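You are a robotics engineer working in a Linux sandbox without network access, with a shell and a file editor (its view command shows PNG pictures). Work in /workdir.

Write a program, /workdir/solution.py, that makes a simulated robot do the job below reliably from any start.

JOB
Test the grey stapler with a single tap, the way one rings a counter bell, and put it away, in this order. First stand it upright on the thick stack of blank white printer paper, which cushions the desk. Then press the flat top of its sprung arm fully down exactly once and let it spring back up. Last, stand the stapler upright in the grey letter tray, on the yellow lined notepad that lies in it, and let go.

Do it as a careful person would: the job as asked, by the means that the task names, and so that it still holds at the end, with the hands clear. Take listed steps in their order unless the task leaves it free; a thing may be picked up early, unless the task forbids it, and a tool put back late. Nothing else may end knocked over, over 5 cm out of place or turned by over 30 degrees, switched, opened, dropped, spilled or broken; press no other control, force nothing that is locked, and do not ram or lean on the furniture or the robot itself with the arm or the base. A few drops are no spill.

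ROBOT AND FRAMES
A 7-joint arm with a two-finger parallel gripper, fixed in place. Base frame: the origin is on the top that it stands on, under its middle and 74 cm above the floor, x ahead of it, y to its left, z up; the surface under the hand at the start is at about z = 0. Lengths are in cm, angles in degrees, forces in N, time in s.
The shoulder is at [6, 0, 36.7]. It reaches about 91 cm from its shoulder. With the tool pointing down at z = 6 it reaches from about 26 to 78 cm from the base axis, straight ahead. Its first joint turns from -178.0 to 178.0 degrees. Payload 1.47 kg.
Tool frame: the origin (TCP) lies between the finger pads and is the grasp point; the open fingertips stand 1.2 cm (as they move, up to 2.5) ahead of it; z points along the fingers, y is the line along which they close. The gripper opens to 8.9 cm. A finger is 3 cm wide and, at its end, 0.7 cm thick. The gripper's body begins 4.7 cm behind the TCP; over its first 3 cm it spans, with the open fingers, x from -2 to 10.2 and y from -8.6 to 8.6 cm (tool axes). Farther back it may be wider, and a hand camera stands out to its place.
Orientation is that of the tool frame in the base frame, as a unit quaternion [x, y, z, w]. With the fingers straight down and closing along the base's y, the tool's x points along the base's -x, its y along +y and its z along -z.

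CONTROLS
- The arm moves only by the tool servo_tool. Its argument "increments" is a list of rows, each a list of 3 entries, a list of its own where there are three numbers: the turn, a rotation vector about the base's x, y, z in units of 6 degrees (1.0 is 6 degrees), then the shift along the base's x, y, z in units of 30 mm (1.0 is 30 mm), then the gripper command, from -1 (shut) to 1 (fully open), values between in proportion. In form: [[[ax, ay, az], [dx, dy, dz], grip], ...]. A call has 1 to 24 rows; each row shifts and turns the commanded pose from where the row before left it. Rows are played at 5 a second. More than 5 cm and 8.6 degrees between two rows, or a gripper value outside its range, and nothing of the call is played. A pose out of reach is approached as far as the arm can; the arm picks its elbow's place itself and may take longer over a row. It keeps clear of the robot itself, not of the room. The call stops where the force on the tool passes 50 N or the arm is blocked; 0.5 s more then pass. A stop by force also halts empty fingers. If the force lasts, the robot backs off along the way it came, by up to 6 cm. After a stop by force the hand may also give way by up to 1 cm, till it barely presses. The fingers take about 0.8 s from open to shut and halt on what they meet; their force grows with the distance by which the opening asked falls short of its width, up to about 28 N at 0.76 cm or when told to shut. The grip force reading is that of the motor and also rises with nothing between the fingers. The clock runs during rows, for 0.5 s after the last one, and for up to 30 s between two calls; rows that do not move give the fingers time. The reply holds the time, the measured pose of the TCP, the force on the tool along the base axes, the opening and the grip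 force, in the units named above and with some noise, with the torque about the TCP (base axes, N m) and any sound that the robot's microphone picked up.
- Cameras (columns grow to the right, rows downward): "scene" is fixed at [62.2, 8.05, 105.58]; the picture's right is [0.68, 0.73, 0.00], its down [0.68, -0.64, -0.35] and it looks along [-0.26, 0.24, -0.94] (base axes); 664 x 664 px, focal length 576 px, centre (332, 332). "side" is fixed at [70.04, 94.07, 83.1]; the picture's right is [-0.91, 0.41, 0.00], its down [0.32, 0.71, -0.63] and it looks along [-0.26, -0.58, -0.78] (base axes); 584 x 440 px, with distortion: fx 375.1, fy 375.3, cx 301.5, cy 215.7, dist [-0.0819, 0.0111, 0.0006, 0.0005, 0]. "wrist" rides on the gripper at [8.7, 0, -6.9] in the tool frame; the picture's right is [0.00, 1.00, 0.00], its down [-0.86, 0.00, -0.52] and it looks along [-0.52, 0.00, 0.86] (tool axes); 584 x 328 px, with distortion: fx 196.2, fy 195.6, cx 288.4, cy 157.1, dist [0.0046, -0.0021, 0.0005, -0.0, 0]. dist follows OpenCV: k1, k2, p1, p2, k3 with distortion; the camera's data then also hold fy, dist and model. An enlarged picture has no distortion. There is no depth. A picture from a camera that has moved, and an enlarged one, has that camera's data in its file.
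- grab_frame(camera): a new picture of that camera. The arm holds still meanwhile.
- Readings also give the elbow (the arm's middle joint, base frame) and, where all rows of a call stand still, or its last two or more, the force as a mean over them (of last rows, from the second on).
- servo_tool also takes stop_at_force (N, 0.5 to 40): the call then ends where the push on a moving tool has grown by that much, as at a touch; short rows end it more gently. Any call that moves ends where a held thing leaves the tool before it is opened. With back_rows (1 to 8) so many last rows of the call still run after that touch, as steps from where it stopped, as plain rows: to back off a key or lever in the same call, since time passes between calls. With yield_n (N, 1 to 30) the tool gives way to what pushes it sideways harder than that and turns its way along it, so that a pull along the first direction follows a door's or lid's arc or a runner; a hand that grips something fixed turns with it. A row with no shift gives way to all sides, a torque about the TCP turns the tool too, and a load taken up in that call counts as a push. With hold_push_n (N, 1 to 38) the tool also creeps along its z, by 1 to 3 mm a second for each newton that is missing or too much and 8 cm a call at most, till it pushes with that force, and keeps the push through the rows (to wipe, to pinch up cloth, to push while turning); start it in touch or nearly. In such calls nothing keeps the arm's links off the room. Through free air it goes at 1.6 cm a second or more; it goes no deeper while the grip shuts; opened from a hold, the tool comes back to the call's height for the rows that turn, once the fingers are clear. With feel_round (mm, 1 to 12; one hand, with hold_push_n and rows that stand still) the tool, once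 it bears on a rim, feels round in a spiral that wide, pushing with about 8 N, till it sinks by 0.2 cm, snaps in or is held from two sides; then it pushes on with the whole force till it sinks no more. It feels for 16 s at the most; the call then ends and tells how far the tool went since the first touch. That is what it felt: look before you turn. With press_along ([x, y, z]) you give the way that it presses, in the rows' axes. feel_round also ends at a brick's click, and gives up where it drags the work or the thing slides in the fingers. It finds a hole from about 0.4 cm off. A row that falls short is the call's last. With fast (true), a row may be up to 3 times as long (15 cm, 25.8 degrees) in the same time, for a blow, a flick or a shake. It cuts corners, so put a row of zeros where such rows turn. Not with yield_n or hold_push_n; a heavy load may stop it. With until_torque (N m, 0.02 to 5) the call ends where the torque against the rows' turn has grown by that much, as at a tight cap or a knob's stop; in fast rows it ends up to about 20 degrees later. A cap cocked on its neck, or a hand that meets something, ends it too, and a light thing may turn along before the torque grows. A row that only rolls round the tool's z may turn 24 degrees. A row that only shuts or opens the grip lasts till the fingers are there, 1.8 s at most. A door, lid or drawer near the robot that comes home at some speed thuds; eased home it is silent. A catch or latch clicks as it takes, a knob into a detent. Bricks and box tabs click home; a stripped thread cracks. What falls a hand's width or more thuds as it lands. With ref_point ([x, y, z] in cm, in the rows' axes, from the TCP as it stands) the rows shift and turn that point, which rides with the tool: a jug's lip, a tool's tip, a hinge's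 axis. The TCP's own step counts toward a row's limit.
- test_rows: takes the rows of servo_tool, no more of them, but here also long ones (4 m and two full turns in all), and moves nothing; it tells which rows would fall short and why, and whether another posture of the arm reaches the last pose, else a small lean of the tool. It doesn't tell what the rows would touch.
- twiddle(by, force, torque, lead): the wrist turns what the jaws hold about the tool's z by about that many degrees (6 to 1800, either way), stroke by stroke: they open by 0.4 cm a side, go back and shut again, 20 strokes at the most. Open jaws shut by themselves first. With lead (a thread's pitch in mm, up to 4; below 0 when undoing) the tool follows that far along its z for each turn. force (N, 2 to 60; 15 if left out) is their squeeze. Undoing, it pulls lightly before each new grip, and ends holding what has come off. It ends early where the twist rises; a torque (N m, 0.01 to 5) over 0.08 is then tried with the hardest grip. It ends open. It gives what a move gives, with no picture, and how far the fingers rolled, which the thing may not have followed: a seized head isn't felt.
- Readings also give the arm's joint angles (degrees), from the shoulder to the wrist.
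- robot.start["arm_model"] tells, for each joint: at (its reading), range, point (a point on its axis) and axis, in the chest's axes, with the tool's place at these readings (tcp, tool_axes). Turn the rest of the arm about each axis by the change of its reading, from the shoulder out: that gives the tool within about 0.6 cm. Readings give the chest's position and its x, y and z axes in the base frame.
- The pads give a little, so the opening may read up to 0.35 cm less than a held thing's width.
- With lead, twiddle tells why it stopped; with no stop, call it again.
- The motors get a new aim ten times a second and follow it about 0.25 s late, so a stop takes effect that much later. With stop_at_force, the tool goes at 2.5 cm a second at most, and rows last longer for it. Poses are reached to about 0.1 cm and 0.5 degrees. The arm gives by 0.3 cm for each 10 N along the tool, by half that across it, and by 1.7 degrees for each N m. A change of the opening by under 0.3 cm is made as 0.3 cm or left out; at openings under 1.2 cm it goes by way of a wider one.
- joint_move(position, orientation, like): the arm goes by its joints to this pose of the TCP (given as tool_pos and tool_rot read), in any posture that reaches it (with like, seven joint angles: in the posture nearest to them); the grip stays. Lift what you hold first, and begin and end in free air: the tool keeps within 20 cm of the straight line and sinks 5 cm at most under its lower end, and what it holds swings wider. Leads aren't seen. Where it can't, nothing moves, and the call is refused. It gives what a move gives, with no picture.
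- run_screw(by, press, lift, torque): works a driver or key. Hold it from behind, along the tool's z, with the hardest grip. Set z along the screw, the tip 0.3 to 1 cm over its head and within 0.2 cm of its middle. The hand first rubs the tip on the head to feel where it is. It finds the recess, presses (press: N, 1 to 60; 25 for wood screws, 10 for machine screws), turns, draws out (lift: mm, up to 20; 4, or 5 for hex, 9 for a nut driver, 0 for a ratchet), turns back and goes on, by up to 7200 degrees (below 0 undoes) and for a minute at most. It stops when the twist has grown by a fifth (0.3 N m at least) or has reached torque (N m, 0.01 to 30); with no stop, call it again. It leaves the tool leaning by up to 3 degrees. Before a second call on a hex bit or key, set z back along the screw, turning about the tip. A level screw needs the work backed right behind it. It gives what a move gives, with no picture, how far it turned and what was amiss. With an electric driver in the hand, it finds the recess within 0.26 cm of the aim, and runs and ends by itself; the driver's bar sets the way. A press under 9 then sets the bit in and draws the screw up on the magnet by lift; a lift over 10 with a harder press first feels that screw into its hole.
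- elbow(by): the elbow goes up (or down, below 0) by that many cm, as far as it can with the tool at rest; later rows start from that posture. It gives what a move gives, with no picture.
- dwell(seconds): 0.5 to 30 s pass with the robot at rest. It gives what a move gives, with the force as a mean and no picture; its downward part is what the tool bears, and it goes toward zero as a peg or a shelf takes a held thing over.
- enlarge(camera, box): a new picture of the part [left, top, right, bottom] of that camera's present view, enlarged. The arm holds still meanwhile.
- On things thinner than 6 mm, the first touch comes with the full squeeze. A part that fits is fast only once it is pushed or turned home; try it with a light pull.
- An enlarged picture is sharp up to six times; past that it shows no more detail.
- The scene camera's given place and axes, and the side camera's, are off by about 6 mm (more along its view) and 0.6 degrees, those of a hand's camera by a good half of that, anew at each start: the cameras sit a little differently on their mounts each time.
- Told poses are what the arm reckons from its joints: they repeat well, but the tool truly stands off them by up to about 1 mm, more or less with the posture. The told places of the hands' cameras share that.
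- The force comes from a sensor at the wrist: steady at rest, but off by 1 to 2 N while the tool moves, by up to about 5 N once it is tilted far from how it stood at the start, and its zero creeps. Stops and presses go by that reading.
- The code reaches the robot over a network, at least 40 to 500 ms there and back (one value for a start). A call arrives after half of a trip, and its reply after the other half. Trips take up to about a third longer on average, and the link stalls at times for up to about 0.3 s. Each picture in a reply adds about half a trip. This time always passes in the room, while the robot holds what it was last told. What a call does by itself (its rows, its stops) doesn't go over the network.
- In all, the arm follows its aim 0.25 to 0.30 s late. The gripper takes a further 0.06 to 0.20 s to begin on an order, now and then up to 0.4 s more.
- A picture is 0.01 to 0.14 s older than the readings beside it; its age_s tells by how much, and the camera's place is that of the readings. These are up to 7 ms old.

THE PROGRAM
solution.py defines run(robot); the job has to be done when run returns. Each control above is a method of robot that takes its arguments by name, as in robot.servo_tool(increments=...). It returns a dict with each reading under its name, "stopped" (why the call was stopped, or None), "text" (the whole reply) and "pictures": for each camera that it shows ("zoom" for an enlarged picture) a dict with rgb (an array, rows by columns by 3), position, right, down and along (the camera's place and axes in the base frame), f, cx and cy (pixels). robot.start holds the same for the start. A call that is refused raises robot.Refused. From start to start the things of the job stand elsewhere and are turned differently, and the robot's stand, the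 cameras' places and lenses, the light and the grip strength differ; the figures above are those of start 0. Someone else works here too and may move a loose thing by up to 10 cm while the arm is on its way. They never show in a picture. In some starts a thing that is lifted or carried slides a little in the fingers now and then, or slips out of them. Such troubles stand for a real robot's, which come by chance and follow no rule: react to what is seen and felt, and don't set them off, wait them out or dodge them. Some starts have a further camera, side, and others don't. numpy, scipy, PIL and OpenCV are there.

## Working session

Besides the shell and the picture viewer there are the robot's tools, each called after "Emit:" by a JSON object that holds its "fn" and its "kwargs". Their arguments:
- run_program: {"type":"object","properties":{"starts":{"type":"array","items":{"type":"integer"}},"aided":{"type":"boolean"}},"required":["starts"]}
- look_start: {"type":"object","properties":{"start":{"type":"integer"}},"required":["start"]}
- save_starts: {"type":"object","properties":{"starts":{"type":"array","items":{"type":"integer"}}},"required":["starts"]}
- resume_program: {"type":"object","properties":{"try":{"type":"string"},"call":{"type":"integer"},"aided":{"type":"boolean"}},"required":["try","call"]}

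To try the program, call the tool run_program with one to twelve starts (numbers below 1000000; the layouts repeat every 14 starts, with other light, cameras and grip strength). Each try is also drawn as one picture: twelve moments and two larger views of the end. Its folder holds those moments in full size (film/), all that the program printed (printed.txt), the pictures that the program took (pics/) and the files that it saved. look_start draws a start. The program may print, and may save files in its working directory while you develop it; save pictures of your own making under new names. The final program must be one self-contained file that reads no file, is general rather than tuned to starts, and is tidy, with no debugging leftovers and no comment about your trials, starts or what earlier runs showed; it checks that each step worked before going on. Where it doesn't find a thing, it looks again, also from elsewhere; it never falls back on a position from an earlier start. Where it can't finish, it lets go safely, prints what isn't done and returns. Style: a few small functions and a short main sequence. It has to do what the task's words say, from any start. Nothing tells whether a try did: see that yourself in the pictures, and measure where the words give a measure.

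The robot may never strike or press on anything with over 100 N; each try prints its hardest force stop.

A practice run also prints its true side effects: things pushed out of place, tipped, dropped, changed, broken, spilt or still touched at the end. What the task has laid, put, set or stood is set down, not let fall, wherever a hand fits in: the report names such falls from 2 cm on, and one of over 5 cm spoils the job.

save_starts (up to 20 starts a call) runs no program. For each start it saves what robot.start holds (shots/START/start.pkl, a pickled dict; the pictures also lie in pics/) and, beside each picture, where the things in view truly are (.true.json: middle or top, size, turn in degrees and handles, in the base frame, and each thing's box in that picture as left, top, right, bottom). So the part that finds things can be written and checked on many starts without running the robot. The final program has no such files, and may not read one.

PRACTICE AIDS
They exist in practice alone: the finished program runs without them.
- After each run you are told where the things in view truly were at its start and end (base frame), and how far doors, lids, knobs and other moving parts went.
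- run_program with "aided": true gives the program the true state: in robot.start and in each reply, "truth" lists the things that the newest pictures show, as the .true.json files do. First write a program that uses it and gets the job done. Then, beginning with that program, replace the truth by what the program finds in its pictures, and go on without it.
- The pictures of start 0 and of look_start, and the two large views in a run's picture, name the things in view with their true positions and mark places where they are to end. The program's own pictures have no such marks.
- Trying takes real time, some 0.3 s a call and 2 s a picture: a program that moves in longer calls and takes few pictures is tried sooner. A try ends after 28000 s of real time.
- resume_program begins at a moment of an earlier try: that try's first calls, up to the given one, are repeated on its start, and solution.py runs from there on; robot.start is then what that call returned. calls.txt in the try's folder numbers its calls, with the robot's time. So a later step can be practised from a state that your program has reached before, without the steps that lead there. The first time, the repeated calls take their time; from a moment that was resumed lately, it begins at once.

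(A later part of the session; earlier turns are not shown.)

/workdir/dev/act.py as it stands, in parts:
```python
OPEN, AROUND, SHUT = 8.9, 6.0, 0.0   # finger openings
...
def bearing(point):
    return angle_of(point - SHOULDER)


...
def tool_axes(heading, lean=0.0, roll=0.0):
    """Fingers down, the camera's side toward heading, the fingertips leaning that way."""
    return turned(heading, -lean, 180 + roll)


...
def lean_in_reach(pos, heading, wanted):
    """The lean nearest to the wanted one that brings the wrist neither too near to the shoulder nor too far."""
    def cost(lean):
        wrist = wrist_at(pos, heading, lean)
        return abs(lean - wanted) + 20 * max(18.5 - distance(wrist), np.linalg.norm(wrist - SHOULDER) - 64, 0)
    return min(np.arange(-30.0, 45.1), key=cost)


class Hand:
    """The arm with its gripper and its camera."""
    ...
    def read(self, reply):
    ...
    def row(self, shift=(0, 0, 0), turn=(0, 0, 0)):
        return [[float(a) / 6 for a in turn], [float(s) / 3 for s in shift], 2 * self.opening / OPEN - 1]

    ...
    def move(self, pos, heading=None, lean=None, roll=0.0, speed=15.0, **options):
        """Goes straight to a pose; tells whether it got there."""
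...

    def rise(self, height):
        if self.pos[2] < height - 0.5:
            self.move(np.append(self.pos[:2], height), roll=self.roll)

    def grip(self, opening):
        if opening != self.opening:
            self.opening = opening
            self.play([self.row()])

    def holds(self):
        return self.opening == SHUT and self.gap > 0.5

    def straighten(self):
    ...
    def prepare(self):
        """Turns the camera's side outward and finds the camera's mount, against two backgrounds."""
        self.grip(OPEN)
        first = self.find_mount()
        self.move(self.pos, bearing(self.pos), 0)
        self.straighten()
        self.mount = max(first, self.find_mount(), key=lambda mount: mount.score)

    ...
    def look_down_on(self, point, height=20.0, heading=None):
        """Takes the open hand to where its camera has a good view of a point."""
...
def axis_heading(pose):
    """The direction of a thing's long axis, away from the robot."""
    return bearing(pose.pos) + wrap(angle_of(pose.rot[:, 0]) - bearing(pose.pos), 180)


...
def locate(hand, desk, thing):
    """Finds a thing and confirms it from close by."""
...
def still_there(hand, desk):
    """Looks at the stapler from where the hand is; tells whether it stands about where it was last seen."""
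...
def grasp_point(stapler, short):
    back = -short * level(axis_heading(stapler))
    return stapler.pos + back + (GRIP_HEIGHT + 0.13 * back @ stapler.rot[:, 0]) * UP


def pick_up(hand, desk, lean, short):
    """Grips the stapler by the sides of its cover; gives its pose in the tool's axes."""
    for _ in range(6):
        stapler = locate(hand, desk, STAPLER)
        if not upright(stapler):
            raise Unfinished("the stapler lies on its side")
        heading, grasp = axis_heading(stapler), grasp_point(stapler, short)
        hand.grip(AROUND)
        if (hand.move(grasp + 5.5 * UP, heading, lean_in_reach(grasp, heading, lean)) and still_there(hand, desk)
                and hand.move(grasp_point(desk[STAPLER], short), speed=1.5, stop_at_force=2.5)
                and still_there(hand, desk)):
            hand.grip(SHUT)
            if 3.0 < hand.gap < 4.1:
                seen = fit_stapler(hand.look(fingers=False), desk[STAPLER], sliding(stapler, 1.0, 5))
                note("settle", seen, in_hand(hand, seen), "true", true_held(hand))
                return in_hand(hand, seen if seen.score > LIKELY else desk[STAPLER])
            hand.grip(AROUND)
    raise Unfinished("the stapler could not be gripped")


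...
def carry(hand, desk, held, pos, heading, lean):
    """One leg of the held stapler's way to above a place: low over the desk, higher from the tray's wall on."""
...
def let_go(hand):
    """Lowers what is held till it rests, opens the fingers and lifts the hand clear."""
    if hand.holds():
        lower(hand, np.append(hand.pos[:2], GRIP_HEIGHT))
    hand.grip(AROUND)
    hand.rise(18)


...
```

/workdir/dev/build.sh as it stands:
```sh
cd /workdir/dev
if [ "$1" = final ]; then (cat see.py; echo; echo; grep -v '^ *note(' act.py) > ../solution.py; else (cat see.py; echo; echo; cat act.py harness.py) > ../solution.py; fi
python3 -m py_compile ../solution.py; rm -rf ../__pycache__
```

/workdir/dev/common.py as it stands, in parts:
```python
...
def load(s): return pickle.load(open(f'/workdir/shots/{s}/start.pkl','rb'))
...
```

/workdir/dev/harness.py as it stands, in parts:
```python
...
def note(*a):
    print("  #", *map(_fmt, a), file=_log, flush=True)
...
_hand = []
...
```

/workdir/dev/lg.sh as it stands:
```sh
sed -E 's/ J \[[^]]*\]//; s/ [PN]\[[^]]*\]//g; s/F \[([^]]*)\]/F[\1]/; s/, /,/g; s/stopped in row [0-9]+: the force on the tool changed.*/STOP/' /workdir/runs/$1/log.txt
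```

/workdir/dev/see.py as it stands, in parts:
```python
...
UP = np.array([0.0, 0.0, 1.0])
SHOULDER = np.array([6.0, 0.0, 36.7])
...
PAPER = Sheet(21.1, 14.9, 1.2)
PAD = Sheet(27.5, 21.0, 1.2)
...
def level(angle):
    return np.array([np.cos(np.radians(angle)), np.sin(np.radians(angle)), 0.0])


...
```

```bash
cd /workdir && ls runs | tail -40; cat runs/018*/log.txt | tail -45 | cut -c1-330; ls shots/38 shots/38/pics
```

```text
009_start4
010_start1
010_start3
010_start4
011_start2
011_start3
012_start2
012_start3
012_start5
012_start6
012_start7
013_start14
013_start22
013_start23
013_start24
013_start25
013_start26
013_start27
014_start28
014_start29
014_start30
014_start31
014_start32
014_start33
014_start34
014_start35
014_start36
014_start37
014_start38
014_start39
015_start34
015_start36
015_start38
016_start50
016_start51
016_start52
017_start50
017_start51
017_start52
018_start38
3 prepare>move 4.3 [7.1, 51.8, 32.4] h89 l-0 r0 F [0.4, 0.5, -0.4] g 8.89 S[22.1, 27.3, 1.6] y-76 t0 arm -0.0 P[48.6, 28.3] J [86, 9, 2, 106, 0, 65, 0]  
4 prepare>find_mount>look wrist
5 look_down_on>move 7.2 [27.1, 30.0, 20.0] h55 l-0 r0 F [0.4, 0.3, -0.5] g 8.89 S[22.1, 27.3, 1.6] y-76 t0 arm -0.0 P[48.6, 28.3] J [67, -8, -12, 148, -2, 39, 2]  
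6 look_down_on>look wrist
7 grip 8.5 [27.1, 30.0, 20.0] h55 l-0 r0 F [0.3, 0.4, -0.4] g 6.01 S[22.1, 27.3, 1.6] y-76 t0 arm -0.0 P[48.6, 28.3] J [67, -7, -12, 148, -2, 39, 2]  
(16.4, 20.2, 90, -30) would fall short: row 2, 3 (row 2: the arm would meet the robot's body; short by 2.7 cm and 5.0 degrees; no clear posture reaches the last pose from here; it does with the tool turned by [-30.0, 0.0, 0.0] degrees about the base axes)
(16.4, 20.2, 90, -15) would fall short: row 2, 3 (row 2: the arm would meet the robot's body; short by 2.7 cm and 2.0 degrees; no clear posture reaches the last pose from here)
(16.4, 20.2, 90, 0) would fall short: row 2, 3 (row 2: the arm would meet the robot's body; short by 2.7 cm and 0.0 degrees; no clear posture reaches the last pose from here)
(16.4, 20.2, 90, 15) would fall short: row 2, 3 (row 2: joint 4 at its end (1 is at the shoulder); short by 3.0 cm and 3.0 degrees; no clear posture reaches the last pose from here)
(16.4, 20.2, 90, 30) would fall short: row 2, 3 (row 2: the arm would meet the robot's body; short by 2.6 cm and 4.0 degrees; no clear posture reaches the last pose from here)
(16.4, 20.2, -90, -30) would fall short: row 2, 3 (row 2: the arm would meet the robot's body; short by 2.6 cm and 4.0 degrees; no clear posture reaches the last pose from here)
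(16.4, 20.2, -90, -15) would fall short: row 2, 3 (row 2: the arm would meet the robot's body; short by 2.9 cm and 2.0 degrees; no clear posture reaches the last pose from here)
(16.4, 20.2, -90, 0) would fall short: row 2, 3 (row 2: the arm would meet the robot's body; short by 2.7 cm and 0.0 degrees; no clear posture reaches the last pose from here)
(16.4, 20.2, -90, 15) would fall short: row 2, 3 (row 2: the arm would meet the robot's body; short by 2.7 cm and 2.0 degrees; no clear posture reaches the last pose from here)
(16.4, 20.2, -90, 30) would fall short: row 2, 3 (row 2: the arm would meet the robot's body; short by 2.7 cm and 5.0 degrees; no clear posture reaches the last pose from here; it does with the tool turned by [-30.0, 0.0, 0.0] degrees about the base axes)
(17.1, 21.6, 92, -30) would fall short: row 2, 3 (row 2: the arm would meet the robot's body; short by 1.8 cm and 3.0 degrees; no clear posture reaches the last pose from here; it does with the tool turned by [-10.0, -10.0, 5.0] degrees about the base axes)
(17.1, 21.6, 92, -15) would fall short: row 2, 3 (row 2: the arm would meet the robot's body; short by 1.8 cm and 2.0 degrees; no clear posture reaches the last pose from here; it does with the tool turned by [-20.0, -21.0, 6.0] degrees about the base axes)
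(17.1, 21.6, 92, 0) would fall short: row 2, 3 (row 2: the arm would meet the robot's body; short by 1.8 cm and 0.0 degrees; no clear posture reaches the last pose from here)
(17.1, 21.6, 92, 15) would fall short: row 2, 3 (row 2: the arm would meet the robot's body; short by 1.7 cm and 2.0 degrees; no clear posture reaches the last pose from here)
(17.1, 21.6, 92, 30) would fall short: row 2, 3 (row 2: the arm would meet the robot's body; short by 1.5 cm and 3.0 degrees; no clear posture reaches the last pose from here)
(17.1, 21.6, -88, -30) would fall short: row 2, 3 (row 2: the arm would meet the robot's body; short by 1.4 cm and 3.0 degrees; no clear posture reaches the last pose from here)
(17.1, 21.6, -88, -15) would fall short: row 2, 3 (row 2: the arm would meet the robot's body; short by 1.8 cm and 2.0 degrees; no clear posture reaches the last pose from here)
(17.1, 21.6, -88, 0) would fall short: row 2, 3 (row 2: the arm would meet the robot's body; short by 1.8 cm and 0.0 degrees; no clear posture reaches the last pose from here)
(17.1, 21.6, -88, 15) would fall short: row 2, 3 (row 2: the arm would meet the robot's body; short by 1.9 cm and 2.0 degrees; no clear posture reaches the last pose from here; it does with the tool turned by [-30.0, -1.0, 0.0] degrees about the base axes)
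(17.1, 21.6, -88, 30) would fall short: row 2, 3 (row 2: the arm would meet the robot's body; short by 1.8 cm and 3.0 degrees; no clear posture reaches the last pose from here; it does with the tool turned by [-10.0, -10.0, 5.0] degrees about the base axes)
(20.5, 17.6, 132, -30) would fall short: row 3 (row 3: the arm would meet the robot's body; short by 2.7 cm and 0.0 degrees; no clear posture reaches the last pose from here; it does with the tool turned by [-17.0, 19.0, -15.0] degrees about the base axes)
(20.5, 17.6, 132, -15) would fall short: row 3 (row 3: the arm would meet the robot's body; short by 1.6 cm and 0.0 degrees; no clear posture reaches the last pose from here; it does with the tool turned by [-10.0, 11.0, -4.0] degrees about the base axes)
(20.5, 17.6, 132, 0) every row is in reach
(20.5, 17.6, 132, 15) every row is in reach
(20.5, 17.6, 132, 30) every row is in reach
(20.5, 17.6, -48, -30) every row is in reach
(20.5, 17.6, -48, -15) every row is in reach
(20.5, 17.6, -48, 0) every row is in reach
(20.5, 17.6, -48, 15) would fall short: row 3 (row 3: the arm would meet the robot's body; short by 1.6 cm and 0.0 degrees; no clear posture reaches the last pose from here; it does with the tool turned by [-10.0, 11.0, -4.0] degrees about the base axes)
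(20.5, 17.6, -48, 30) would fall short: row 3 (row 3: the arm would meet the robot's body; short by 2.9 cm and 0.0 degrees; no clear posture reaches the last pose from here; it does with the tool turned by [-17.0, 19.0, -15.0] degrees about the base axes)
(20, 18, 55, -30) every row is in reach
(20, 18, 55, -15) every row is in reach
(20, 18, 55, 0) would fall short: row 3 (row 3: the arm would meet the robot's body; short by 1.4 cm and 0.0 degrees; no clear posture reaches the last pose from here; it does with the tool turned by [9.0, 12.0, 0.0] degrees about the base axes)
(20, 18, 55, 15) would fall short: row 3 (row 3: the arm would meet the robot's body; short by 2.5 cm and 0.0 degrees; no clear posture reaches the last pose from here; it does with the tool turned by [8.0, 12.0, 4.0] degrees about the base axes)
(20, 18, 55, 30) would fall short: row 3 (row 3: the arm would meet the robot's body; short by 5.7 cm and 0.0 degrees; no clear posture reaches the last pose from here; it does with the tool turned by [15.0, 21.0, 15.0] degrees about the base axes)
(20, 18, -125, -30) would fall short: row 2, 3 (row 2: the arm would meet the robot's body; short by 7.2 cm and 12.0 degrees; no clear posture reaches the last pose from here; it does with the tool turned by [-7.0, 27.0, 11.0] degrees about the base axes)
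(20, 18, -125, -15) would fall short: row 2, 3 (row 2: the arm would meet the robot's body; short by 3.8 cm and 3.0 degrees; no clear posture reaches the last pose from here; it does with the tool turned by [-3.0, 14.0, 3.0] degrees about the base axes)
(20, 18, -125, 0) would fall short: row 3 (row 3: the arm would meet the robot's body; short by 1.4 cm and 0.0 degrees; no clear posture reaches the last pose from here; it does with the tool turned by [-15.0, -3.0, 0.0] degrees about the base axes)
(20, 18, -125, 15) every row is in reach
(20, 18, -125, 30) every row is in reach
shots/38:
pics
start.pkl

shots/38/pics:
000_scene.json
000_scene.png
000_scene.true.json
000_side.json
000_side.png
000_side.true.json
000_wrist.json
000_wrist.png
000_wrist.true.json
```

```bash
cd /workdir/dev && cp act.py act_v2.py && python3 - <<'E'
s=open('act.py').read()
s=s.replace('''    def rise(self, height):
''','''    def reaches(self, way, heading, lean):
        """Tells, without moving, whether the hand could go along these points."""
        turn = Rotation.from_matrix(tool_axes(heading, lean) @ self.rot.T).as_rotvec(degrees=True)
        first, *others = np.diff([self.pos, *way], axis=0)
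        return "fall short" not in self.robot.test_rows(increments=[self.row(first, turn), *map(self.row, others)])["text"]

    def rise(self, height):
''')
s=s.replace('''def pick_up(hand, desk, lean, short):
''','''def grasp_in_reach(hand, stapler, lean, short):
    """The wanted lean and grip or, close to the robot's base, another lean and a grip farther out."""
    heading = axis_heading(stapler)
    lean = lean_in_reach(grasp_point(stapler, short), heading, lean)
    for other_short, other_lean in product((short, -1.5, -3.0, -4.5), (lean, 0, -14, 14, -26, 26)):
        grasp = grasp_point(stapler, other_short)
        if hand.reaches([grasp + 5.5 * UP, grasp], heading, other_lean):
            return other_lean, other_short
    return lean, short


def pick_up(hand, desk, wanted_lean, wanted_short):
''')
s=s.replace('''        heading, grasp = axis_heading(stapler), grasp_point(stapler, short)
        hand.grip(AROUND)
        if (hand.move(grasp + 5.5 * UP, heading, lean_in_reach(grasp, heading, lean)) and still_there(hand, desk)
''','''        hand.grip(AROUND)
        lean, short = grasp_in_reach(hand, stapler, wanted_lean, wanted_short)
        note("grasp", wanted_lean, wanted_short, "->", lean, short)
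        if (hand.move(grasp_point(stapler, short) + 5.5 * UP, axis_heading(stapler), lean) and still_there(hand, desk)
''')
open('act.py','w').write(s)
E
cat > pre.py <<'E'

# ---- test set-up: moves the stapler to an awkward place first ----
_real = _run
def _run(robot):
    hand, desk = Hand(robot), {}
    hand.prepare(); locate(hand, desk, PAD); locate(hand, desk, PAPER)
    x, y, yaw, lean, short = SETUP(desk)
    held = pick_up(hand, desk, lean, short)
    spot = np.array([x, y, 0.0])
    for _ in range(3): carry(hand, desk, held, spot - tool_axes(yaw, lean) @ held.pos, yaw, lean)
    let_go(hand)
    hand.look_down_on(SHOULDER + 45 * level(bearing(desk[PAPER].pos)), 32)
    note("=== real run ===")
    robot.start = dict(hand.reply, pictures=robot.start["pictures"]); _hand.clear()
    _real(robot)
def SETUP(desk):
    return (16.4, 20.2, 90, 0, -3.8)
E
python3 - <<'E'
import json
for s in range(14):
    T=json.load(open(f'/workdir/shots/{s}/pics/000_scene.true.json'))
    T=T if isinstance(T,list) else T.get('things',T)
    print(s,[(t['name'][:14],[round(v) for v in t.get('centre',t.get('top'))[:2]],round(t.get('yaw',0))) for t in T if t['name'] not in('stapler arm',)])
E
```

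```text
0 [('stapler', [34, 22], 55), ('printer paper ', [47, 39], -120), ('letter tray', [67, 53], -135)]
1 [('stapler', [24, 30], -54), ('printer paper ', [44, 34], -45), ('letter tray', [60, 53], -135), ('function key', [49, 13], 0), ('control key', [50, 15], 0), ('booklet', [41, 6], 0), ('left shift key', [51, 13], 0), ('letter z key', [49, 10], 0), ('note sheet', [40, 5], 0), ('letter x key', [48, 9], 0), ('letter a key', [51, 10], 0), ('caps lock key', [53, 12], 0), ('letter s key', [50, 8], 0), ('letter d key', [49, 7], 0), ('letter f key', [48, 6], 0)]
2 [('stapler', [44, 43], -27), ('printer paper ', [37, 22], -35), ('letter tray', [64, 50], -135), ('note sheet', [44, 1], 0), ('booklet', [44, 3], 0), ('letter f key', [51, 2], 0), ('letter t key', [52, 0], 0), ('letter d key', [52, 4], 0), ('letter y key', [50, -2], 0), ('letter r key', [53, 1], 0), ('letter e key', [54, 3], 0), ('letter s key', [54, 5], 0), ('number six key', [53, -2], 0), ('number five ke', [54, -1], 0), ('letter z key', [53, 7], 0)]
3 [('stapler', [29, 32], 62), ('printer paper ', [50, 38], -130), ('letter tray', [67, 53], -135), ('note sheet', [47, 5], 0), ('booklet', [48, 6], 0), ('letter y key', [54, 2], 0), ('down arrow key', [43, -3], 0), ('quote key', [46, -5], 0), ('up arrow key', [44, -4], 0), ('number nine ke', [52, -3], 0), ('number eight k', [54, -2], 0), ('keyboard', [53, 2], -130), ('left bracket k', [48, -5], 0), ('letter f key', [55, 6], 0), ('letter t key', [55, 3], 0)]
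4 [('stapler', [32, 20], -97), ('printer paper ', [49, 40], -133), ('letter tray', [67, 53], -135), ('booklet', [48, 6], 0), ('control key', [57, 15], 0), ('note sheet', [47, 5], 0), ('letter z key', [56, 10], 0), ('left shift key', [58, 13], 0), ('letter s key', [57, 8], 0), ('letter a key', [58, 10], 0), ('letter d key', [56, 7], 0), ('letter f key', [55, 6], 0), ('caps lock key', [60, 12], 0), ('letter w key', [59, 8], 0), ('letter e key', [58, 6], 0)]
5 [('stapler', [31, 27], -66), ('printer paper ', [49, 34], 131), ('letter tray', [67, 53], -135), ('booklet', [48, 6], 0), ('note sheet', [47, 5], 0), ('right arrow ke', [41, -4], 0), ('function key', [56, 13], 0), ('up arrow key', [44, -4], 0), ('letter f key', [55, 6], 0), ('letter z key', [56, 10], 0), ('letter d key', [56, 7], 0), ('control key', [57, 15], 0), ('right shift ke', [43, -6], 0), ('quote key', [46, -5], 0), ('letter y key', [54, 2], 0)]
6 [('stapler', [25, 36], -136), ('printer paper ', [39, 28], -48), ('letter tray', [64, 50], -135), ('control key', [54, 11], 0), ('left shift key', [55, 9], 0), ('booklet', [44, 3], 0), ('caps lock key', [56, 8], 0), ('letter a key', [55, 6], 0), ('note sheet', [44, 1], 0), ('letter s key', [54, 5], 0), ('letter d key', [52, 4], 0), ('tab key', [58, 7], 0), ('letter q key', [57, 6], 0), ('letter w key', [55, 4], 0), ('letter e key', [54, 3], 0)]
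7 [('stapler', [52, 9], -147), ('printer paper ', [54, -7], 87), ('letter tray', [90, -5], 180), ('right arrow ke', [31, -27], 0), ('note sheet', [42, -25], 0), ('up arrow key', [33, -29], 0), ('right shift ke', [31, -29], 0), ('booklet', [43, -24], 0), ('quote key', [34, -31], 0), ('enter key', [32, -31], 0), ('mouse back but', [23, -32], 0), ('left bracket k', [35, -33], 0), ('right bracket ', [33, -33], 0), ('mouse forward ', [23, -33], 0), ('hash key', [31, -33], 0)]
8 [('stapler', [45, 50], -93), ('printer paper ', [54, 38], -45), ('letter tray', [71, 57], -135), ('note sheet', [51, 8], 0), ('booklet', [51, 10], 0), ('up arrow key', [48, -1], 0), ('quote key', [50, -1], 0), ('left bracket k', [52, -2], 0), ('right arrow ke', [45, -1], 0), ('right shift ke', [46, -2], 0), ('letter y key', [58, 5], 0), ('enter key', [48, -3], 0), ('number eight k', [57, 2], 0), ('right bracket ', [50, -3], 0), ('minus key', [54, -2], 0)]
9 [('stapler', [37, 45], -11), ('printer paper ', [51, 34], -45), ('letter tray', [67, 53], -135), ('note sheet', [47, 5], 0), ('quote key', [46, -5], 0), ('booklet', [48, 6], 0), ('left bracket k', [48, -5], 0), ('up arrow key', [44, -4], 0), ('number nine ke', [52, -3], 0), ('down arrow key', [43, -3], 0), ('number eight k', [54, -2], 0), ('letter y key', [54, 2], 0), ('minus key', [50, -6], 0), ('number seven k', [55, 0], 0), ('right bracket ', [47, -7], 0)]
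10 [('stapler', [22, 27], -76), ('printer paper ', [49, 28], -140), ('letter tray', [64, 50], -135), ('booklet', [44, 3], 0), ('note sheet', [44, 1], 0), ('control key', [54, 11], 0), ('left shift key', [55, 9], 0), ('letter d key', [52, 4], 0), ('letter s key', [54, 5], 0), ('letter a key', [55, 6], 0), ('caps lock key', [56, 8], 0), ('letter e key', [54, 3], 0), ('letter r key', [53, 1], 0), ('letter w key', [55, 4], 0), ('letter t key', [52, 0], 0)]
11 [('stapler', [30, 41], 43), ('printer paper ', [37, 28], 135), ('letter tray', [60, 53], -135)]
12 [('stapler', [32, 40], 11), ('printer paper ', [51, 34], -45), ('letter tray', [67, 53], -135)]
13 [('stapler', [36, 53], 23), ('printer paper ', [41, 37], 138), ('letter tray', [64, 57], -135)]
```

```bash
cd /workdir/dev && sh build.sh && cat pre.py >> ../solution.py && python3 -m py_compile ../solution.py; rm -rf ../__pycache__
```

```text
(no output)
```

Emit:
{"fn": "run_program", "kwargs": {"starts": [52,56,46], "aided": true}}

```text
start 52: the program ran to its end; ended at 222 s after 156 calls; force stops 0; side effects: none; picture: runs/019_start52/film.png
truly, at the start (base frame, cm): stapler middle [22.1, 27.3, 1.6], turned -76.0 degrees; printer paper stack middle [48.6, 28.3, 0.6], turned -140.0 degrees; stapler arm middle [22.1, 27.2, 4.1], turned to -0.0 degrees (shut 0.0, open 9.0); letter tray top [63.6, 49.5, 0.4], turned -135.0 degrees
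truly, at the end (base frame, cm): stapler middle [61.8, 51.3, 2.8], turned -132.0 degrees; printer paper stack middle [48.6, 28.3, 0.6], turned -140.0 degrees; stapler arm middle [61.7, 51.2, 5.3], turned to -0.0 degrees (shut 0.0, open 9.0); letter tray top [63.6, 49.5, 0.4], turned -135.0 degrees; letter tray middle [63.6, 49.5, 3.3], turned -135.0 degrees; notepad middle [62.9, 50.2, 0.8], turned -132.0 degrees; calculator middle [89.4, 51.3, 1.0], turned -127.0 degrees; control key middle [53.9, 11.3, 0.6], slid to -0.0 (shut 0.0, open 0.1); sticky notes middle [91.9, 37.5, 0.5], turned -140.0 degrees; function key middle [52.5, 9.6, 0.6], slid to -0.0 (shut 0.0, open 0.1); left shift key middle [54.7, 9.3, 0.7], slid to -0.0 (shut 0.0, open 0.1); caps lock key middle [56.5, 8.5, 0.8], slid to -0.0 (shut 0.0, open 0.1); tab key middle [58.1, 7.4, 0.9], slid to -0.0 (shut 0.0, open 0.1); letter z key middle [52.8, 6.9, 0.7], slid to -0.0 (shut 0.0, open 0.1); grave key middle [59.9, 6.6, 1.0], slid to -0.0 (shut 0.0, open 0.1); letter a key middle [54.8, 6.5, 0.8], slid to -0.0 (shut 0.0, open 0.1)
truly, parts that move: stapler arm turns from 0 (shut) to 9 (open) degrees: -0 at the start, -0 to 1.6 on the way, -0 at the end; control key slides from 0 (shut) to 1 (open) mm: -0 at the start, -0 to -0 on the way, -0 at the end; function key slides from 0 (shut) to 1 (open) mm: -0 at the start, -0 to -0 on the way, -0 at the end; left shift key slides from 0 (shut) to 1 (open) mm: -0 at the start, -0 to -0 on the way, -0 at the end; caps lock key slides from 0 (shut) to 1 (open) mm: -0 at the start, -0 to -0 on the way, -0 at the end; tab key slides from 0 (shut) to 1 (open) mm: -0 at the start, -0 to -0 on the way, -0 at the end; letter z key slides from 0 (shut) to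 1 (open) mm: -0 at the start, -0 to -0 on the way, -0 at the end; grave key slides from 0 (shut) to 1 (open) mm: -0 at the start, -0 to -0 on the way, -0 at the end

start 56: the program ran to its end; ended at 154 s after 116 calls; force stops 0; side effects: none; picture: runs/019_start56/film.png
truly, at the start (base frame, cm): stapler middle [33.6, 22.4, 1.6], turned 55.0 degrees; printer paper stack middle [46.8, 39.2, 0.6], turned -120.0 degrees; stapler arm middle [33.7, 22.5, 4.1], turned to -0.0 degrees (shut 0.0, open 9.0); letter tray top [67.2, 53.0, 0.4], turned -135.0 degrees; booklet middle [47.8, 6.3, 0.7], its own corners [[38.5, -2.3, 0.3], [39.3, -2.5, 0.5], [44.0, 17.9, 0.1], [43.3, 18.1, 0.0]], 52% lying open; note sheet middle [47.4, 4.7, 0.9], its own corners [[38.6, -1.7, 0.3], [51.5, -5.4, 1.2], [56.3, 11.1, 1.2], [43.3, 14.8, 0.1]], 100% lying open; function key middle [56.1, 13.1, 0.6], slid to -0.0 (shut 0.0, open 0.1); control key middle [57.4, 14.8, 0.6], slid to -0.0 (shut 0.0, open 0.1); letter z key middle [56.3, 10.5, 0.7], slid to -0.0 (shut 0.0, open 0.1); left shift key middle [58.3, 12.8, 0.7], slid to -0.0 (shut 0.0, open 0.1); letter d key middle [55.9, 7.1, 0.8], slid to -0.0 (shut 0.0, open 0.1); letter s key middle [57.1, 8.5, 0.8], slid to -0.0 (shut 0.0, open 0.1); letter f key middle [54.7, 5.6, 0.8], slid to -0.0 (shut 0.0, open 0.1); letter a key middle [58.4, 10.0, 0.8], slid to -0.0 (shut 0.0, open 0.1); caps lock key middle [60.0, 12.0, 0.8], slid to -0.0 (shut 0.0, open 0.1); letter e key middle [57.7, 6.2, 0.9], slid to -0.0 (shut 0.0, open 0.1)
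truly, at the end (base frame, cm): stapler middle [65.3, 53.8, 2.8], turned 48.0 degrees; printer paper stack middle [46.8, 39.2, 0.6], turned -120.0 degrees; stapler arm middle [65.4, 53.9, 5.3], turned to -0.0 degrees (shut 0.0, open 9.0); letter tray top [67.2, 53.0, 0.4], turned -135.0 degrees; letter tray middle [67.2, 53.0, 3.3], turned -135.0 degrees; notepad middle [66.5, 53.7, 0.8], turned -132.0 degrees; control key middle [57.4, 14.8, 0.6], slid to -0.0 (shut 0.0, open 0.1); calculator middle [93.0, 54.8, 1.0], turned -127.0 degrees; function key middle [56.1, 13.1, 0.6], slid to -0.0 (shut 0.0, open 0.1); left shift key middle [58.3, 12.8, 0.7], slid to -0.0 (shut 0.0, open 0.1); caps lock key middle [60.0, 12.0, 0.8], slid to -0.0 (shut 0.0, open 0.1); sticky notes middle [95.5, 41.0, 0.5], turned -140.0 degrees; tab key middle [61.6, 11.0, 0.9], slid to -0.0 (shut 0.0, open 0.1); letter z key middle [56.3, 10.5, 0.7], slid to -0.0 (shut 0.0, open 0.1); grave key middle [63.4, 10.1, 1.0], slid to -0.0 (shut 0.0, open 0.1); letter a key middle [58.4, 10.0, 0.8], slid to -0.0 (shut 0.0, open 0.1)
truly, parts that move: stapler arm turns from 0 (shut) to 9 (open) degrees: -0 at the start, -0 to 0.3 on the way, -0 at the end; function key slides from 0 (shut) to 1 (open) mm: -0 at the start, -0 to -0 on the way, -0 at the end; control key slides from 0 (shut) to 1 (open) mm: -0 at the start, -0 to -0 on the way, -0 at the end; letter z key slides from 0 (shut) to 1 (open) mm: -0 at the start, -0 to -0 on the way, -0 at the end; left shift key slides from 0 (shut) to 1 (open) mm: -0 at the start, -0 to -0 on the way, -0 at the end; letter d key slides from 0 (shut) to 1 (open) mm: -0 at the start, -0 to -0 on the way, -0 at the end; letter s key slides from 0 (shut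) to 1 (open) mm: -0 at the start, -0 to -0 on the way, -0 at the end; letter f key slides from 0 (shut) to 1 (open) mm: -0 at the start, -0 to -0 on the way, -0 at the end

start 46: the program ran to its end; ended at 190 s after 142 calls; force stops 0; side effects: none; picture: runs/019_start46/film.png
truly, at the start (base frame, cm): stapler middle [32.5, 20.3, 1.6], turned -97.0 degrees; printer paper stack middle [49.3, 40.0, 0.6], turned -133.0 degrees; stapler arm middle [32.4, 20.2, 4.1], turned to -0.0 degrees (shut 0.0, open 9.0); letter tray top [67.2, 53.0, 0.4], turned -135.0 degrees; control key middle [57.4, 14.8, 0.6], slid to -0.0 (shut 0.0, open 0.1); function key middle [56.1, 13.2, 0.6], slid to -0.0 (shut 0.0, open 0.1); booklet middle [47.8, 6.3, 0.7], its own corners [[38.5, -2.3, 0.3], [39.3, -2.5, 0.5], [44.0, 17.9, 0.1], [43.3, 18.1, 0.0]], 52% lying open; left shift key middle [58.3, 12.9, 0.7], slid to -0.0 (shut 0.0, open 0.1); letter z key middle [56.3, 10.5, 0.7], slid to -0.0 (shut 0.0, open 0.1); note sheet middle [47.4, 4.7, 0.9], its own corners [[38.6, -1.7, 0.3], [51.5, -5.4, 1.2], [56.3, 11.1, 1.2], [43.3, 14.8, 0.1]], 100% lying open; caps lock key middle [60.0, 12.0, 0.8], slid to -0.0 (shut 0.0, open 0.1); letter a key middle [58.4, 10.0, 0.8], slid to -0.0 (shut 0.0, open 0.1); letter s key middle [57.1, 8.5, 0.8], slid to -0.0 (shut 0.0, open 0.1); letter d key middle [55.9, 7.1, 0.8], slid to -0.0 (shut 0.0, open 0.1); letter f key middle [54.7, 5.6, 0.8], slid to -0.0 (shut 0.0, open 0.1); tab key middle [61.6, 11.0, 0.9], slid to -0.0 (shut 0.0, open 0.1)
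truly, at the end (base frame, cm): stapler middle [65.6, 53.9, 2.8], turned -132.0 degrees; printer paper stack middle [49.3, 40.0, 0.6], turned -133.0 degrees; stapler arm middle [65.5, 53.8, 5.3], turned to -0.0 degrees (shut 0.0, open 9.0); letter tray top [67.2, 53.0, 0.4], turned -135.0 degrees; letter tray middle [67.2, 53.0, 3.3], turned -135.0 degrees; notepad middle [66.5, 53.8, 0.8], turned -132.0 degrees; control key middle [57.4, 14.8, 0.6], slid to -0.0 (shut 0.0, open 0.1); calculator middle [93.0, 54.8, 1.0], turned -127.0 degrees; function key middle [56.1, 13.2, 0.6], slid to -0.0 (shut 0.0, open 0.1); left shift key middle [58.3, 12.9, 0.7], slid to -0.0 (shut 0.0, open 0.1); caps lock key middle [60.0, 12.0, 0.8], slid to -0.0 (shut 0.0, open 0.1); sticky notes middle [95.5, 41.0, 0.5], turned -140.0 degrees; tab key middle [61.6, 11.0, 0.9], slid to -0.0 (shut 0.0, open 0.1); letter z key middle [56.3, 10.5, 0.7], slid to -0.0 (shut 0.0, open 0.1); grave key middle [63.4, 10.1, 1.0], slid to -0.0 (shut 0.0, open 0.1); letter a key middle [58.4, 10.0, 0.8], slid to -0.0 (shut 0.0, open 0.1)
truly, parts that move: stapler arm turns from 0 (shut) to 9 (open) degrees: -0 at the start, -0 to 0.2 on the way, -0 at the end; control key slides from 0 (shut) to 1 (open) mm: -0 at the start, -0 to -0 on the way, -0 at the end; function key slides from 0 (shut) to 1 (open) mm: -0 at the start, -0 to -0 on the way, -0 at the end; left shift key slides from 0 (shut) to 1 (open) mm: -0 at the start, -0 to -0 on the way, -0 at the end; letter z key slides from 0 (shut) to 1 (open) mm: -0 at the start, -0 to -0 on the way, -0 at the end; caps lock key slides from 0 (shut) to 1 (open) mm: -0 at the start, -0 to -0 on the way, -0 at the end; letter a key slides from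 0 (shut) to 1 (open) mm: -0 at the start, -0 to -0 on the way, -0 at the end; letter s key slides from 0 (shut) to 1 (open) mm: -0 at the start, -0 to -0 on the way, -0 at the end
```

```bash
cd /workdir/dev && python3 sm.py 019; grep -h "grasp\|real run" ../runs/019*/log.txt | grep '#'; sh lg.sh 019_start52 | awk '/real run/{f=1} f' | cut -c1-190 | head -120
```

```text
== 019_start46 194 
  |j3|max 30 j6 -1 j7 90
  still 0.57 0.51 0.56 0.53 0.71 0.59 0.69 0.57 | sheet 0.72 0.64 | tap ['2.34 thud']
   31 let_go>lower>move 42.5 [16.4,24.1,4.8] h90 l-0 r0 g 3.52 S[16.4,20.3,1.6] y-89 t0 arm -0.0 stopped in row 24: the force on the tool changed by as m
   32 let_go>lower>move 43.6 [16.4,24.2,4.8] h90 l-0 r0 g 3.52 S[16.4,20.3,1.7] y-89 t0 arm -0.0 stopped 
   33 let_go>grip 45.0 [16.4,24.2,4.8] h90 l-0 r0 g 5.95 S[16.4,20.4,1.6] y-89 t0 arm -0.0  
   34 let_go>rise>move 46.7 [16.4,24.1,18.0] h90 l-0 r-0 g 5.95 S[16.4,20.4,1.6] y-89 t0 arm -0.0  
  hold 96 (-3.8, 5.6, 9, '0.55') (-4.1, 4.7, -4, '0.63') (-3.6, 5.5, 9, '0.00')
  hold 98 (-4.2, 4.8, -4, '0.62') (-4.1, 4.8, -3, '0.63') (-3.7, 5.5, 9, '0.00')
  hold 100 (-4.1, 4.7, -4, '0.51') (-3.7, 5.6, 10, '0.77') (-3.7, 5.4, 9, '0.00')
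   105 deliver>lower>move 128.3 [54.0,38.6,6.0] h-18 l-10 r-0 g 3.52 S[49.7,40.0,2.8] y162 t0 arm 0.1 stopped in row 22: the force on the tool changed by
== 019_start52 196 
  |j3|max 32 j6 -2 j7 83
  still 0.59 0.61 0.55 0.51 0.57 0.53 0.45 0.61 0.69 0.62 | sheet 0.45 0.56 | tap ['2.37 thud']
   31 let_go>lower>move 51.5 [16.4,24.0,4.8] h90 l-0 r-0 g 3.53 S[16.5,20.4,1.7] y-89 t1 arm -0.0 stopped in row 24: the force on the tool changed by as 
   32 let_go>lower>move 52.8 [16.4,24.0,4.7] h90 l-0 r-0 g 3.53 S[16.4,20.4,1.6] y-89 t1 arm -0.0 stopped 
   33 let_go>grip 54.3 [16.4,24.0,4.7] h90 l-0 r-0 g 5.97 S[16.5,20.4,1.6] y-89 t0 arm -0.0  
   34 let_go>rise>move 56.2 [16.4,24.0,18.0] h90 l0 r-0 g 5.97 S[16.5,20.4,1.6] y-89 t0 arm -0.0  
   82 deliver>carry>move 104.6 [16.3,24.6,9.5] h90 l-9 r0 g 1.65 S[16.3,21.8,1.6] y-89 t0 arm -0.0 stopped in row 3: the held thing left the tool; the co
  hold 83 (-3.7, 5.5, 10, '0.21') (-4.3, 7.2, -18, '0.41') (-1.3, 9.8, 9, '0.00')
   84 deliver>let_go>lower>move 107.8 [16.3,24.7,8.3] h90 l-9 r0 g 0.0 S[16.3,21.8,1.6] y-89 t0 arm 1.6 stopped 
   85 deliver>let_go>grip 109.5 [16.3,24.7,8.2] h90 l-9 r0 g 5.97 S[16.3,21.8,1.6] y-89 t0 arm -0.0  
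   86 deliver>let_go>rise>move 111.1 [16.3,24.6,18.0] h90 l-9 r0 g 5.97 S[16.3,21.8,1.6] y-89 t0 arm -0.0  
  hold 117 (-2.4, 4.7, 5, '0.56') (-2.2, 5.0, 9, '0.60') (-2.1, 5.0, 9, '0.00')
  hold 148 (-0.4, 4.3, -15, '0.55') (-0.4, 4.6, -14, '0.61') (-0.3, 4.7, -14, '0.00')
== 019_start56 164 
  |j3|max 28 j6 -4 j7 87
  still 0.58 0.62 0.58 0.54 0.58 0.44 0.65 0.55 | sheet 0.15 0.68 | tap ['2.44 thud']
   31 let_go>lower>move 44.8 [16.5,24.2,3.7] h90 l-0 r-0 g 3.46 S[16.5,20.4,1.6] y90 t1 arm -0.0 stopped in row 24: the force on the tool changed by as m
   32 let_go>grip 46.1 [16.5,24.2,3.7] h90 l-0 r-0 g 6.0 S[16.5,20.4,1.6] y90 t0 arm -0.0  
   33 let_go>rise>move 47.8 [16.4,24.2,18.0] h90 l0 r-0 g 6.0 S[16.5,20.4,1.6] y90 t0 arm -0.0  
   79 deliver>lower>move 93.1 [49.9,38.9,5.0] h-5 l-7 r0 g 3.5 S[47.0,39.2,2.8] y-5 t0 arm 0.3 stopped in row 20: the force on the tool changed by as muc
  # grasp 0 -3.8 -> 0.0 -3.8
  # === real run ===
  # grasp 0.0 0.0 -> -9.0 -4.5
  # grasp 27.299999999999997 0.9749999999999999 -> 27.0 0.9749999999999999
  # grasp 0 -3.8 -> 0.0 -3.8
  # === real run ===
  # grasp 0.0 0.0 -> -9.0 -4.5
  # grasp 0.0 0.0 -> -6.0 -3.0
  # grasp 14.7 0.5249999999999999 -> 15.0 0.5249999999999999
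  # grasp 0 -3.8 -> 0.0 -3.8
  # === real run ===
  # grasp 0.0 0.0 -> -8.0 -3.0
  # grasp 27.299999999999997 0.9749999999999999 -> 27.0 0.9749999999999999
  # === real run ===
37 prepare>grip 61.3 [44.9,25.9,32.0] h34 l-0 r0 F[0.1,0.0,-0.1] g 8.84 S[16.5,20.4,1.6] y-89 t0 arm -0.0  
38 prepare>find_mount>look wrist
39 prepare>move 63.0 [44.9,26.0,32.0] h34 l-0 r-0 F[-0.1,-0.1,-0.3] g 8.84 S[16.5,20.4,1.6] y-89 t0 arm -0.0  
40 prepare>find_mount>look wrist
41 locate>guesses>look scene
  # spot notepad <[62.6,50.2,1.2] [138,0,0] 0.76>
42 locate>guesses>look side
  # spot notepad <[62.5,49.8,1.2] [136,0,0] 0.50>
43 locate>guesses>look wrist
  # spot notepad None
44 locate>look_closely>look_down_on>move 69.3 [57.5,45.6,20.0] h42 l26 r-0 F[0.9,-0.2,0.7] g 8.84 S[16.5,20.4,1.6] y-89 t0 arm -0.0  
45 locate>look_closely>look_down_on>look wrist
  # spot notepad <[62.2,50.7,1.2] [138,0,0] 0.67>
46 locate>guesses>look scene
  # spot paper stack <[49.2,27.9,1.2] [130,0,0] 0.53>
47 locate>guesses>look side
  # spot paper stack <[48.9,27.9,1.2] [130,0,0] 0.79>
48 locate>guesses>look wrist
  # spot paper stack None
49 locate>look_closely>look_down_on>move 75.2 [49.9,28.6,20.0] h33 l1 r0 F[0.2,0.0,-0.3] g 8.84 S[16.5,20.4,1.6] y-89 t0 arm -0.0  
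50 locate>look_closely>look_down_on>look wrist
  # spot paper stack <[48.6,28.4,1.2] [130,0,0] 0.74>
51 pick_up>locate>guesses>look scene
  # spot stapler <[17.0,19.9,0.0] [91,0,0] 0.74>
52 pick_up>locate>guesses>look side
  # spot stapler <[16.5,20.4,0.0] [91,0,0] 0.76>
53 pick_up>locate>guesses>look wrist
  # spot stapler <[16.3,20.6,0.0] [92,0,0] 0.59>
54 pick_up>locate>look_closely>look_down_on>move 82.8 [31.4,22.3,19.9] h91 l-0 r-0 F[0.4,0.1,-0.2] g 8.84 S[16.5,20.4,1.6] y-89 t0 arm -0.0  
55 pick_up>locate>look_closely>look_down_on>look wrist
  # spot stapler <[16.4,20.2,0.0] [90,0,0] 0.71>
56 pick_up>grip 85.2 [31.5,22.3,20.0] h91 l-0 r-0 F[0.1,0.1,0.0] g 5.97 S[16.5,20.4,1.6] y-89 t0 arm -0.0  
  # grasp 0.0 0.0 -> -9.0 -4.5
76 pick_up>move 94.2 [16.3,24.7,10.3] h90 l-9 r0 F[-0.1,0.0,-0.3] g 5.97 S[16.5,20.4,1.6] y-89 t0 arm -0.0  
77 pick_up>still_there>look wrist
  # spot stapler <[16.4,20.2,0.0] [91,0,0] 0.55>
  # still <[16.4,20.2,0.0] [91,0,0] 0.55> true <[16.5,20.4,0.0] [91,0,0] 0.00>
78 pick_up>move 99.5 [16.4,24.8,4.8] h90 l-9 r-0 F[0.0,0.1,-0.2] g 5.97 S[16.5,20.4,1.6] y-89 t0 arm -0.0  
79 pick_up>still_there>look wrist
  # spot stapler <[15.4,20.4,0.0] [80,0,0] 0.47>
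  # still <[16.5,20.3,0.0] [91,0,0] 0.51> true <[16.5,20.4,0.0] [91,0,0] 0.00>
80 pick_up>grip 102.4 [16.4,24.8,4.8] h90 l-9 r-0 F[0.2,-0.2,0.5] g 3.53 S[16.4,20.4,1.6] y-89 t0 arm 0.1  
81 pick_up>look wrist
  # settle <[16.4,20.4,0.0] [91,0,0] 0.53> <[-3.6,0.0,5.4] [-1,9,180] 0.53> true <[-3.5,0.0,5.4] [-1,9,179] 0.00>
82 deliver>carry>move 104.6 [16.3,24.6,9.5] h90 l-9 r0 F[-0.1,0.0,-0.1] g 1.65 S[16.3,21.8,1.6] y-89 t0 arm -0.0 stopped in row 3: the held thing left the tool; the commanded pose is  
83 deliver>look wrist
  # hold <[-3.7,0.0,5.5] [-1,10,180] 0.21> <[-4.3,0.1,7.2] [-1,-18,-180] 0.41> true <[-1.3,0.1,9.8] [-1,9,180] 0.00>
84 deliver>let_go>lower>move 107.8 [16.3,24.7,8.3] h90 l-9 r0 F[0.2,-0.3,1.2] g 0.0 S[16.3,21.8,1.6] y-89 t0 arm 1.6 STOP
85 deliver>let_go>grip 109.5 [16.3,24.7,8.2] h90 l-9 r0 F[0.1,0.0,-0.1] g 5.97 S[16.3,21.8,1.6] y-89 t0 arm -0.0  
86 deliver>let_go>rise>move 111.1 [16.3,24.6,18.0] h90 l-9 r0 F[0.2,0.1,-0.2] g 5.97 S[16.3,21.8,1.6] y-89 t0 arm -0.0  
87 stands_on>locate>look_closely>look_down_on>move 113.2 [31.4,21.4,20.0] h91 l-0 r0 F[0.1,0.0,-0.1] g 5.97 S[16.3,21.8,1.6] y-89 t0 arm -0.0  
88 stands_on>locate>look_closely>look_down_on>look wrist
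  # spot stapler <[16.2,21.6,0.0] [90,0,0] 0.70>
89 stands_on>locate>look_closely>look_down_on>move 115.2 [31.1,23.2,20.0] h90 l-0 r-0 F[0.2,0.2,-0.1] g 5.97 S[16.3,21.8,1.6] y-89 t0 arm -0.0  
90 stands_on>locate>look_closely>look_down_on>look wrist
  # spot stapler <[16.1,21.6,0.0] [90,0,0] 0.71>
91 stands_on>locate>look_closely>look_down_on>move 118.6 [49.7,29.0,20.0] h34 l1 r0 F[0.3,-0.1,0.0] g 5.97 S[16.3,21.8,1.6] y-89 t0 arm -0.0  
92 stands_on>locate>look_closely>look_down_on>look wrist
  # spot paper stack <[48.5,28.4,1.2] [130,0,0] 0.74>
93 pick_up>locate>look_closely>look_down_on>move 121.9 [31.1,23.2,20.1] h90 l0 r-1 F[0.1,0.1,0.2] g 5.97 S[16.3,21.8,1.6] y-89 t0 arm -0.0  
94 pick_up>locate>look_closely>look_down_on>look wrist
  # spot stapler <[16.2,21.5,0.0] [90,0,0] 0.69>
  # grasp 0.0 0.0 -> -6.0 -3.0
108 pick_up>move 130.1 [16.1,24.5,10.1] h90 l-6 r1 F[0.1,-0.1,-0.4] g 5.97 S[16.3,21.8,1.6] y-89 t0 arm -0.0  
109 pick_up>still_there>look wrist
  # spot stapler <[15.5,21.7,0.0] [-97,0,0] 0.46>
  # still <[16.2,21.7,0.0] [91,0,0] 0.57> true <[16.3,21.8,0.0] [91,0,0] 0.00>
110 pick_up>move 135.4 [16.2,24.7,4.6] h90 l-6 r0 F[0.3,0.0,-0.1] g 5.97 S[16.3,21.8,1.6] y-89 t0 arm -0.0  
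111 pick_up>still_there>look wrist
  # spot stapler <[15.1,21.9,0.0] [80,0,0] 0.47>
  # still <[16.3,21.7,0.0] [91,0,0] 0.53> true <[16.3,21.8,0.0] [91,0,0] 0.00>
112 pick_up>grip 137.5 [16.2,24.7,4.6] h90 l-6 r-0 F[1.0,0.0,0.6] g 3.53 S[16.3,21.8,1.6] y-89 t0 arm 0.1  
113 pick_up>look wrist
  # settle <[16.3,21.7,0.0] [91,0,0] 0.57> <[-2.5,0.1,4.9] [-1,6,-180] 0.57> true <[-2.4,0.0,4.9] [-1,7,-180] 0.00>
114 deliver>carry>move 139.6 [16.2,24.6,9.3] h90 l-6 r0 F[0.1,0.0,-2.5] g 3.53 S[16.2,21.8,6.2] y-89 t0 arm -0.0  
115 deliver>look wrist
  # hold <[-2.4,0.1,4.8] [-1,6,-180] 0.64> <[-2.4,0.1,4.7] [-1,5,-180] 0.64> true <[-2.4,-0.0,4.9] [0,6,-180] 0.00>
116 deliver>carry>move 144.6 [47.8,31.3,9.2] h105 l-7 r0 F[0.1,0.2,-2.6] g 3.53 S[48.5,28.7,6.1] y-74 t2 arm -0.0  
117 deliver>look wrist
  # hold <[-2.4,0.1,4.7] [-1,5,-180] 0.56> <[-2.2,0.1,5.0] [-1,9,-180] 0.60> true <[-2.1,0.0,5.0] [-1,9,180] 0.00>
  # spot paper stack <[48.7,28.3,1.2] [130,0,0] 0.45>
  # sheet <[48.6,28.2,1.2] [130,0,0] 0.45>
118 deliver>lower>move 149.6 [47.8,31.2,6.2] h105 l-6 r0 F[0.2,0.2,-2.4] g 3.53 S[48.5,28.6,3.1] y-74 t2 arm -0.0 STOP
119 deliver>lower>move 151.0 [47.8,31.2,6.2] h105 l-7 r0 F[0.3,-0.5,-1.8] g 3.53 S[48.5,28.5,3.0] y-74 t2 arm -0.0 STOP
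120 deliver>grip 152.5 [47.8,31.2,6.2] h105 l-6 r-0 F[0.2,0.1,-0.2] g 5.97 S[48.5,28.6,2.8] y-75 t0 arm -0.0  
121 stands_on>locate>look_closely>look_down_on>rise>move 154.1 [47.8,31.2,18.0] h105 l-6 r-0 F[0.2,0.2,-0.4] g 5.97 S[48.5,28.6,2.8] y-75 t0 arm -0.0  
122 stands_on>locate>look_closely>look_down_on>move 156.3 [33.7,26.0,20.1] h106 l-0 r0 F[0.1,0.1,-0.1] g 5.97 S[48.5,28.6,2.8] y-75 t0 arm -0.0  
123 stands_on>locate>look_closely>look_down_on>look wrist
  # spot stapler <[48.6,28.5,1.2] [106,0,0] 0.75>
124 stands_on>locate>look_closely>look_down_on>move 160.3 [49.7,29.1,19.9] h33 l1 r-0 F[0.3,-0.4,-0.3] g 5.97 S[48.5,28.6,2.8] y-75 t0 arm -0.0  
125 stands_on>locate>look_closely>look_down_on>look wrist
  # spot paper stack <[48.5,28.3,1.2] [130,0,0] 0.74>
126 tap>press>move 164.0 [47.5,32.4,10.5] h106 l-0 r-0 F[0.2,-0.1,0.0] g 5.97 S[48.5,28.6,2.8] y-75 t0 arm -0.0  
127 tap>press>still_there>look wrist
  # spot stapler <[48.6,28.5,1.2] [-74,0,0] 0.54>
  # still <[48.6,28.6,1.2] [106,0,0] 0.45> true <[48.5,28.6,1.2] [106,0,0] 0.00>
128 tap>press>grip 166.3 [47.5,32.4,10.5] h106 l-0 r-0 F[0.2,0.0,0.1] g 0.0 S[48.5,28.6,2.8] y-75 t0 arm -0.0  
129 tap>press>move 167.4 [47.5,32.5,10.4] h106 l-0 r-0 F[0.2,0.0,0.1] g 0.0 S[48.5,28.6,2.8] y-75 t0 arm -0.0  
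130 tap>press>still_there>look wrist
  # spot stapler None
  # still <[48.5,28.7,1.2] [106,0,0] 0.61> true <[48.5,28.6,1.2] [106,0,0] 0.00>
131 tap>press 172.4 [47.6,31.9,12.5] h106 l-0 r0 F[0.3,0.0,-0.1] g 0.0 S[48.5,28.7,2.8] y-75 t0 arm -0.0  thud
  # tap 2.37 thud
132 locate>look_closely>look_down_on>rise>move 173.8 [47.7,31.9,18.0] h106 l-0 r0 F[0.2,0.1,-0.2] g 0.0 S[48.5,28.7,2.8] y-75 t0 arm -0.0  
133 locate>look_closely>look_down_on>grip 175.5 [47.7,31.9,18.0] h106 l-0 r0 F[0.2,0.1,-0.2] g 6.01 S[48.5,28.7,2.8] y-75 t0 arm -0.0  
134 locate>look_closely>look_down_on>move 178.5 [57.2,46.2,20.0] h42 l26 r0 F[0.5,0.0,0.4] g 6.01 S[48.5,28.7,2.8] y-75 t0 arm -0.0  
135 locate>look_closely>look_down_on>look wrist
  # spot notepad <[61.7,51.2,1.2] [138,0,0] 0.68>
136 pick_up>locate>look_closely>look_down_on>move 182.4 [33.6,26.2,20.0] h106 l0 r-0 F[0.1,0.3,-0.1] g 6.01 S[48.5,28.7,2.8] y-75 t0 arm -0.0  
137 pick_up>locate>look_closely>look_down_on>look wrist
  # spot stapler <[48.7,28.4,1.2] [106,0,0] 0.75>
  # grasp 14.7 0.5249999999999999 -> 15.0 0.5249999999999999
139 pick_up>move 185.8 [48.9,27.9,10.8] h106 l15 r0 F[0.2,0.1,0.1] g 6.01 S[48.5,28.7,2.8] y-75 t0 arm -0.0  
140 pick_up>still_there>look wrist
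  # spot stapler <[48.6,28.5,1.2] [105,0,0] 0.69>
  # still <[48.6,28.5,1.2] [105,0,0] 0.69> true <[48.5,28.7,1.2] [105,0,0] 0.00>
141 pick_up>move 191.1 [48.7,27.9,5.3] h106 l15 r-0 F[0.0,0.2,0.2] g 6.01 S[48.5,28.7,2.8] y-75 t0 arm -0.0  
142 pick_up>still_there>look wrist
  # spot stapler <[48.6,28.6,1.2] [105,0,0] 0.60>
```

```bash
cd /workdir/dev && python3 - <<'E'
s=open('act.py').read()
s=s.replace('''        return self.opening == SHUT and self.gap > 0.5
''','''        return self.opening == SHUT and self.gap > 2.3 and "left the tool" not in str(self.reply["stopped"])
''')
open('act.py','w').write(s)
E
sh build.sh; grep -h "left the tool" ../runs/*/log.txt | sed -E 's/.* g ([0-9.]+) .*/\1/' | tr '\n' ' '
```

```text
0.0 0.0 0.0 1.65 
```

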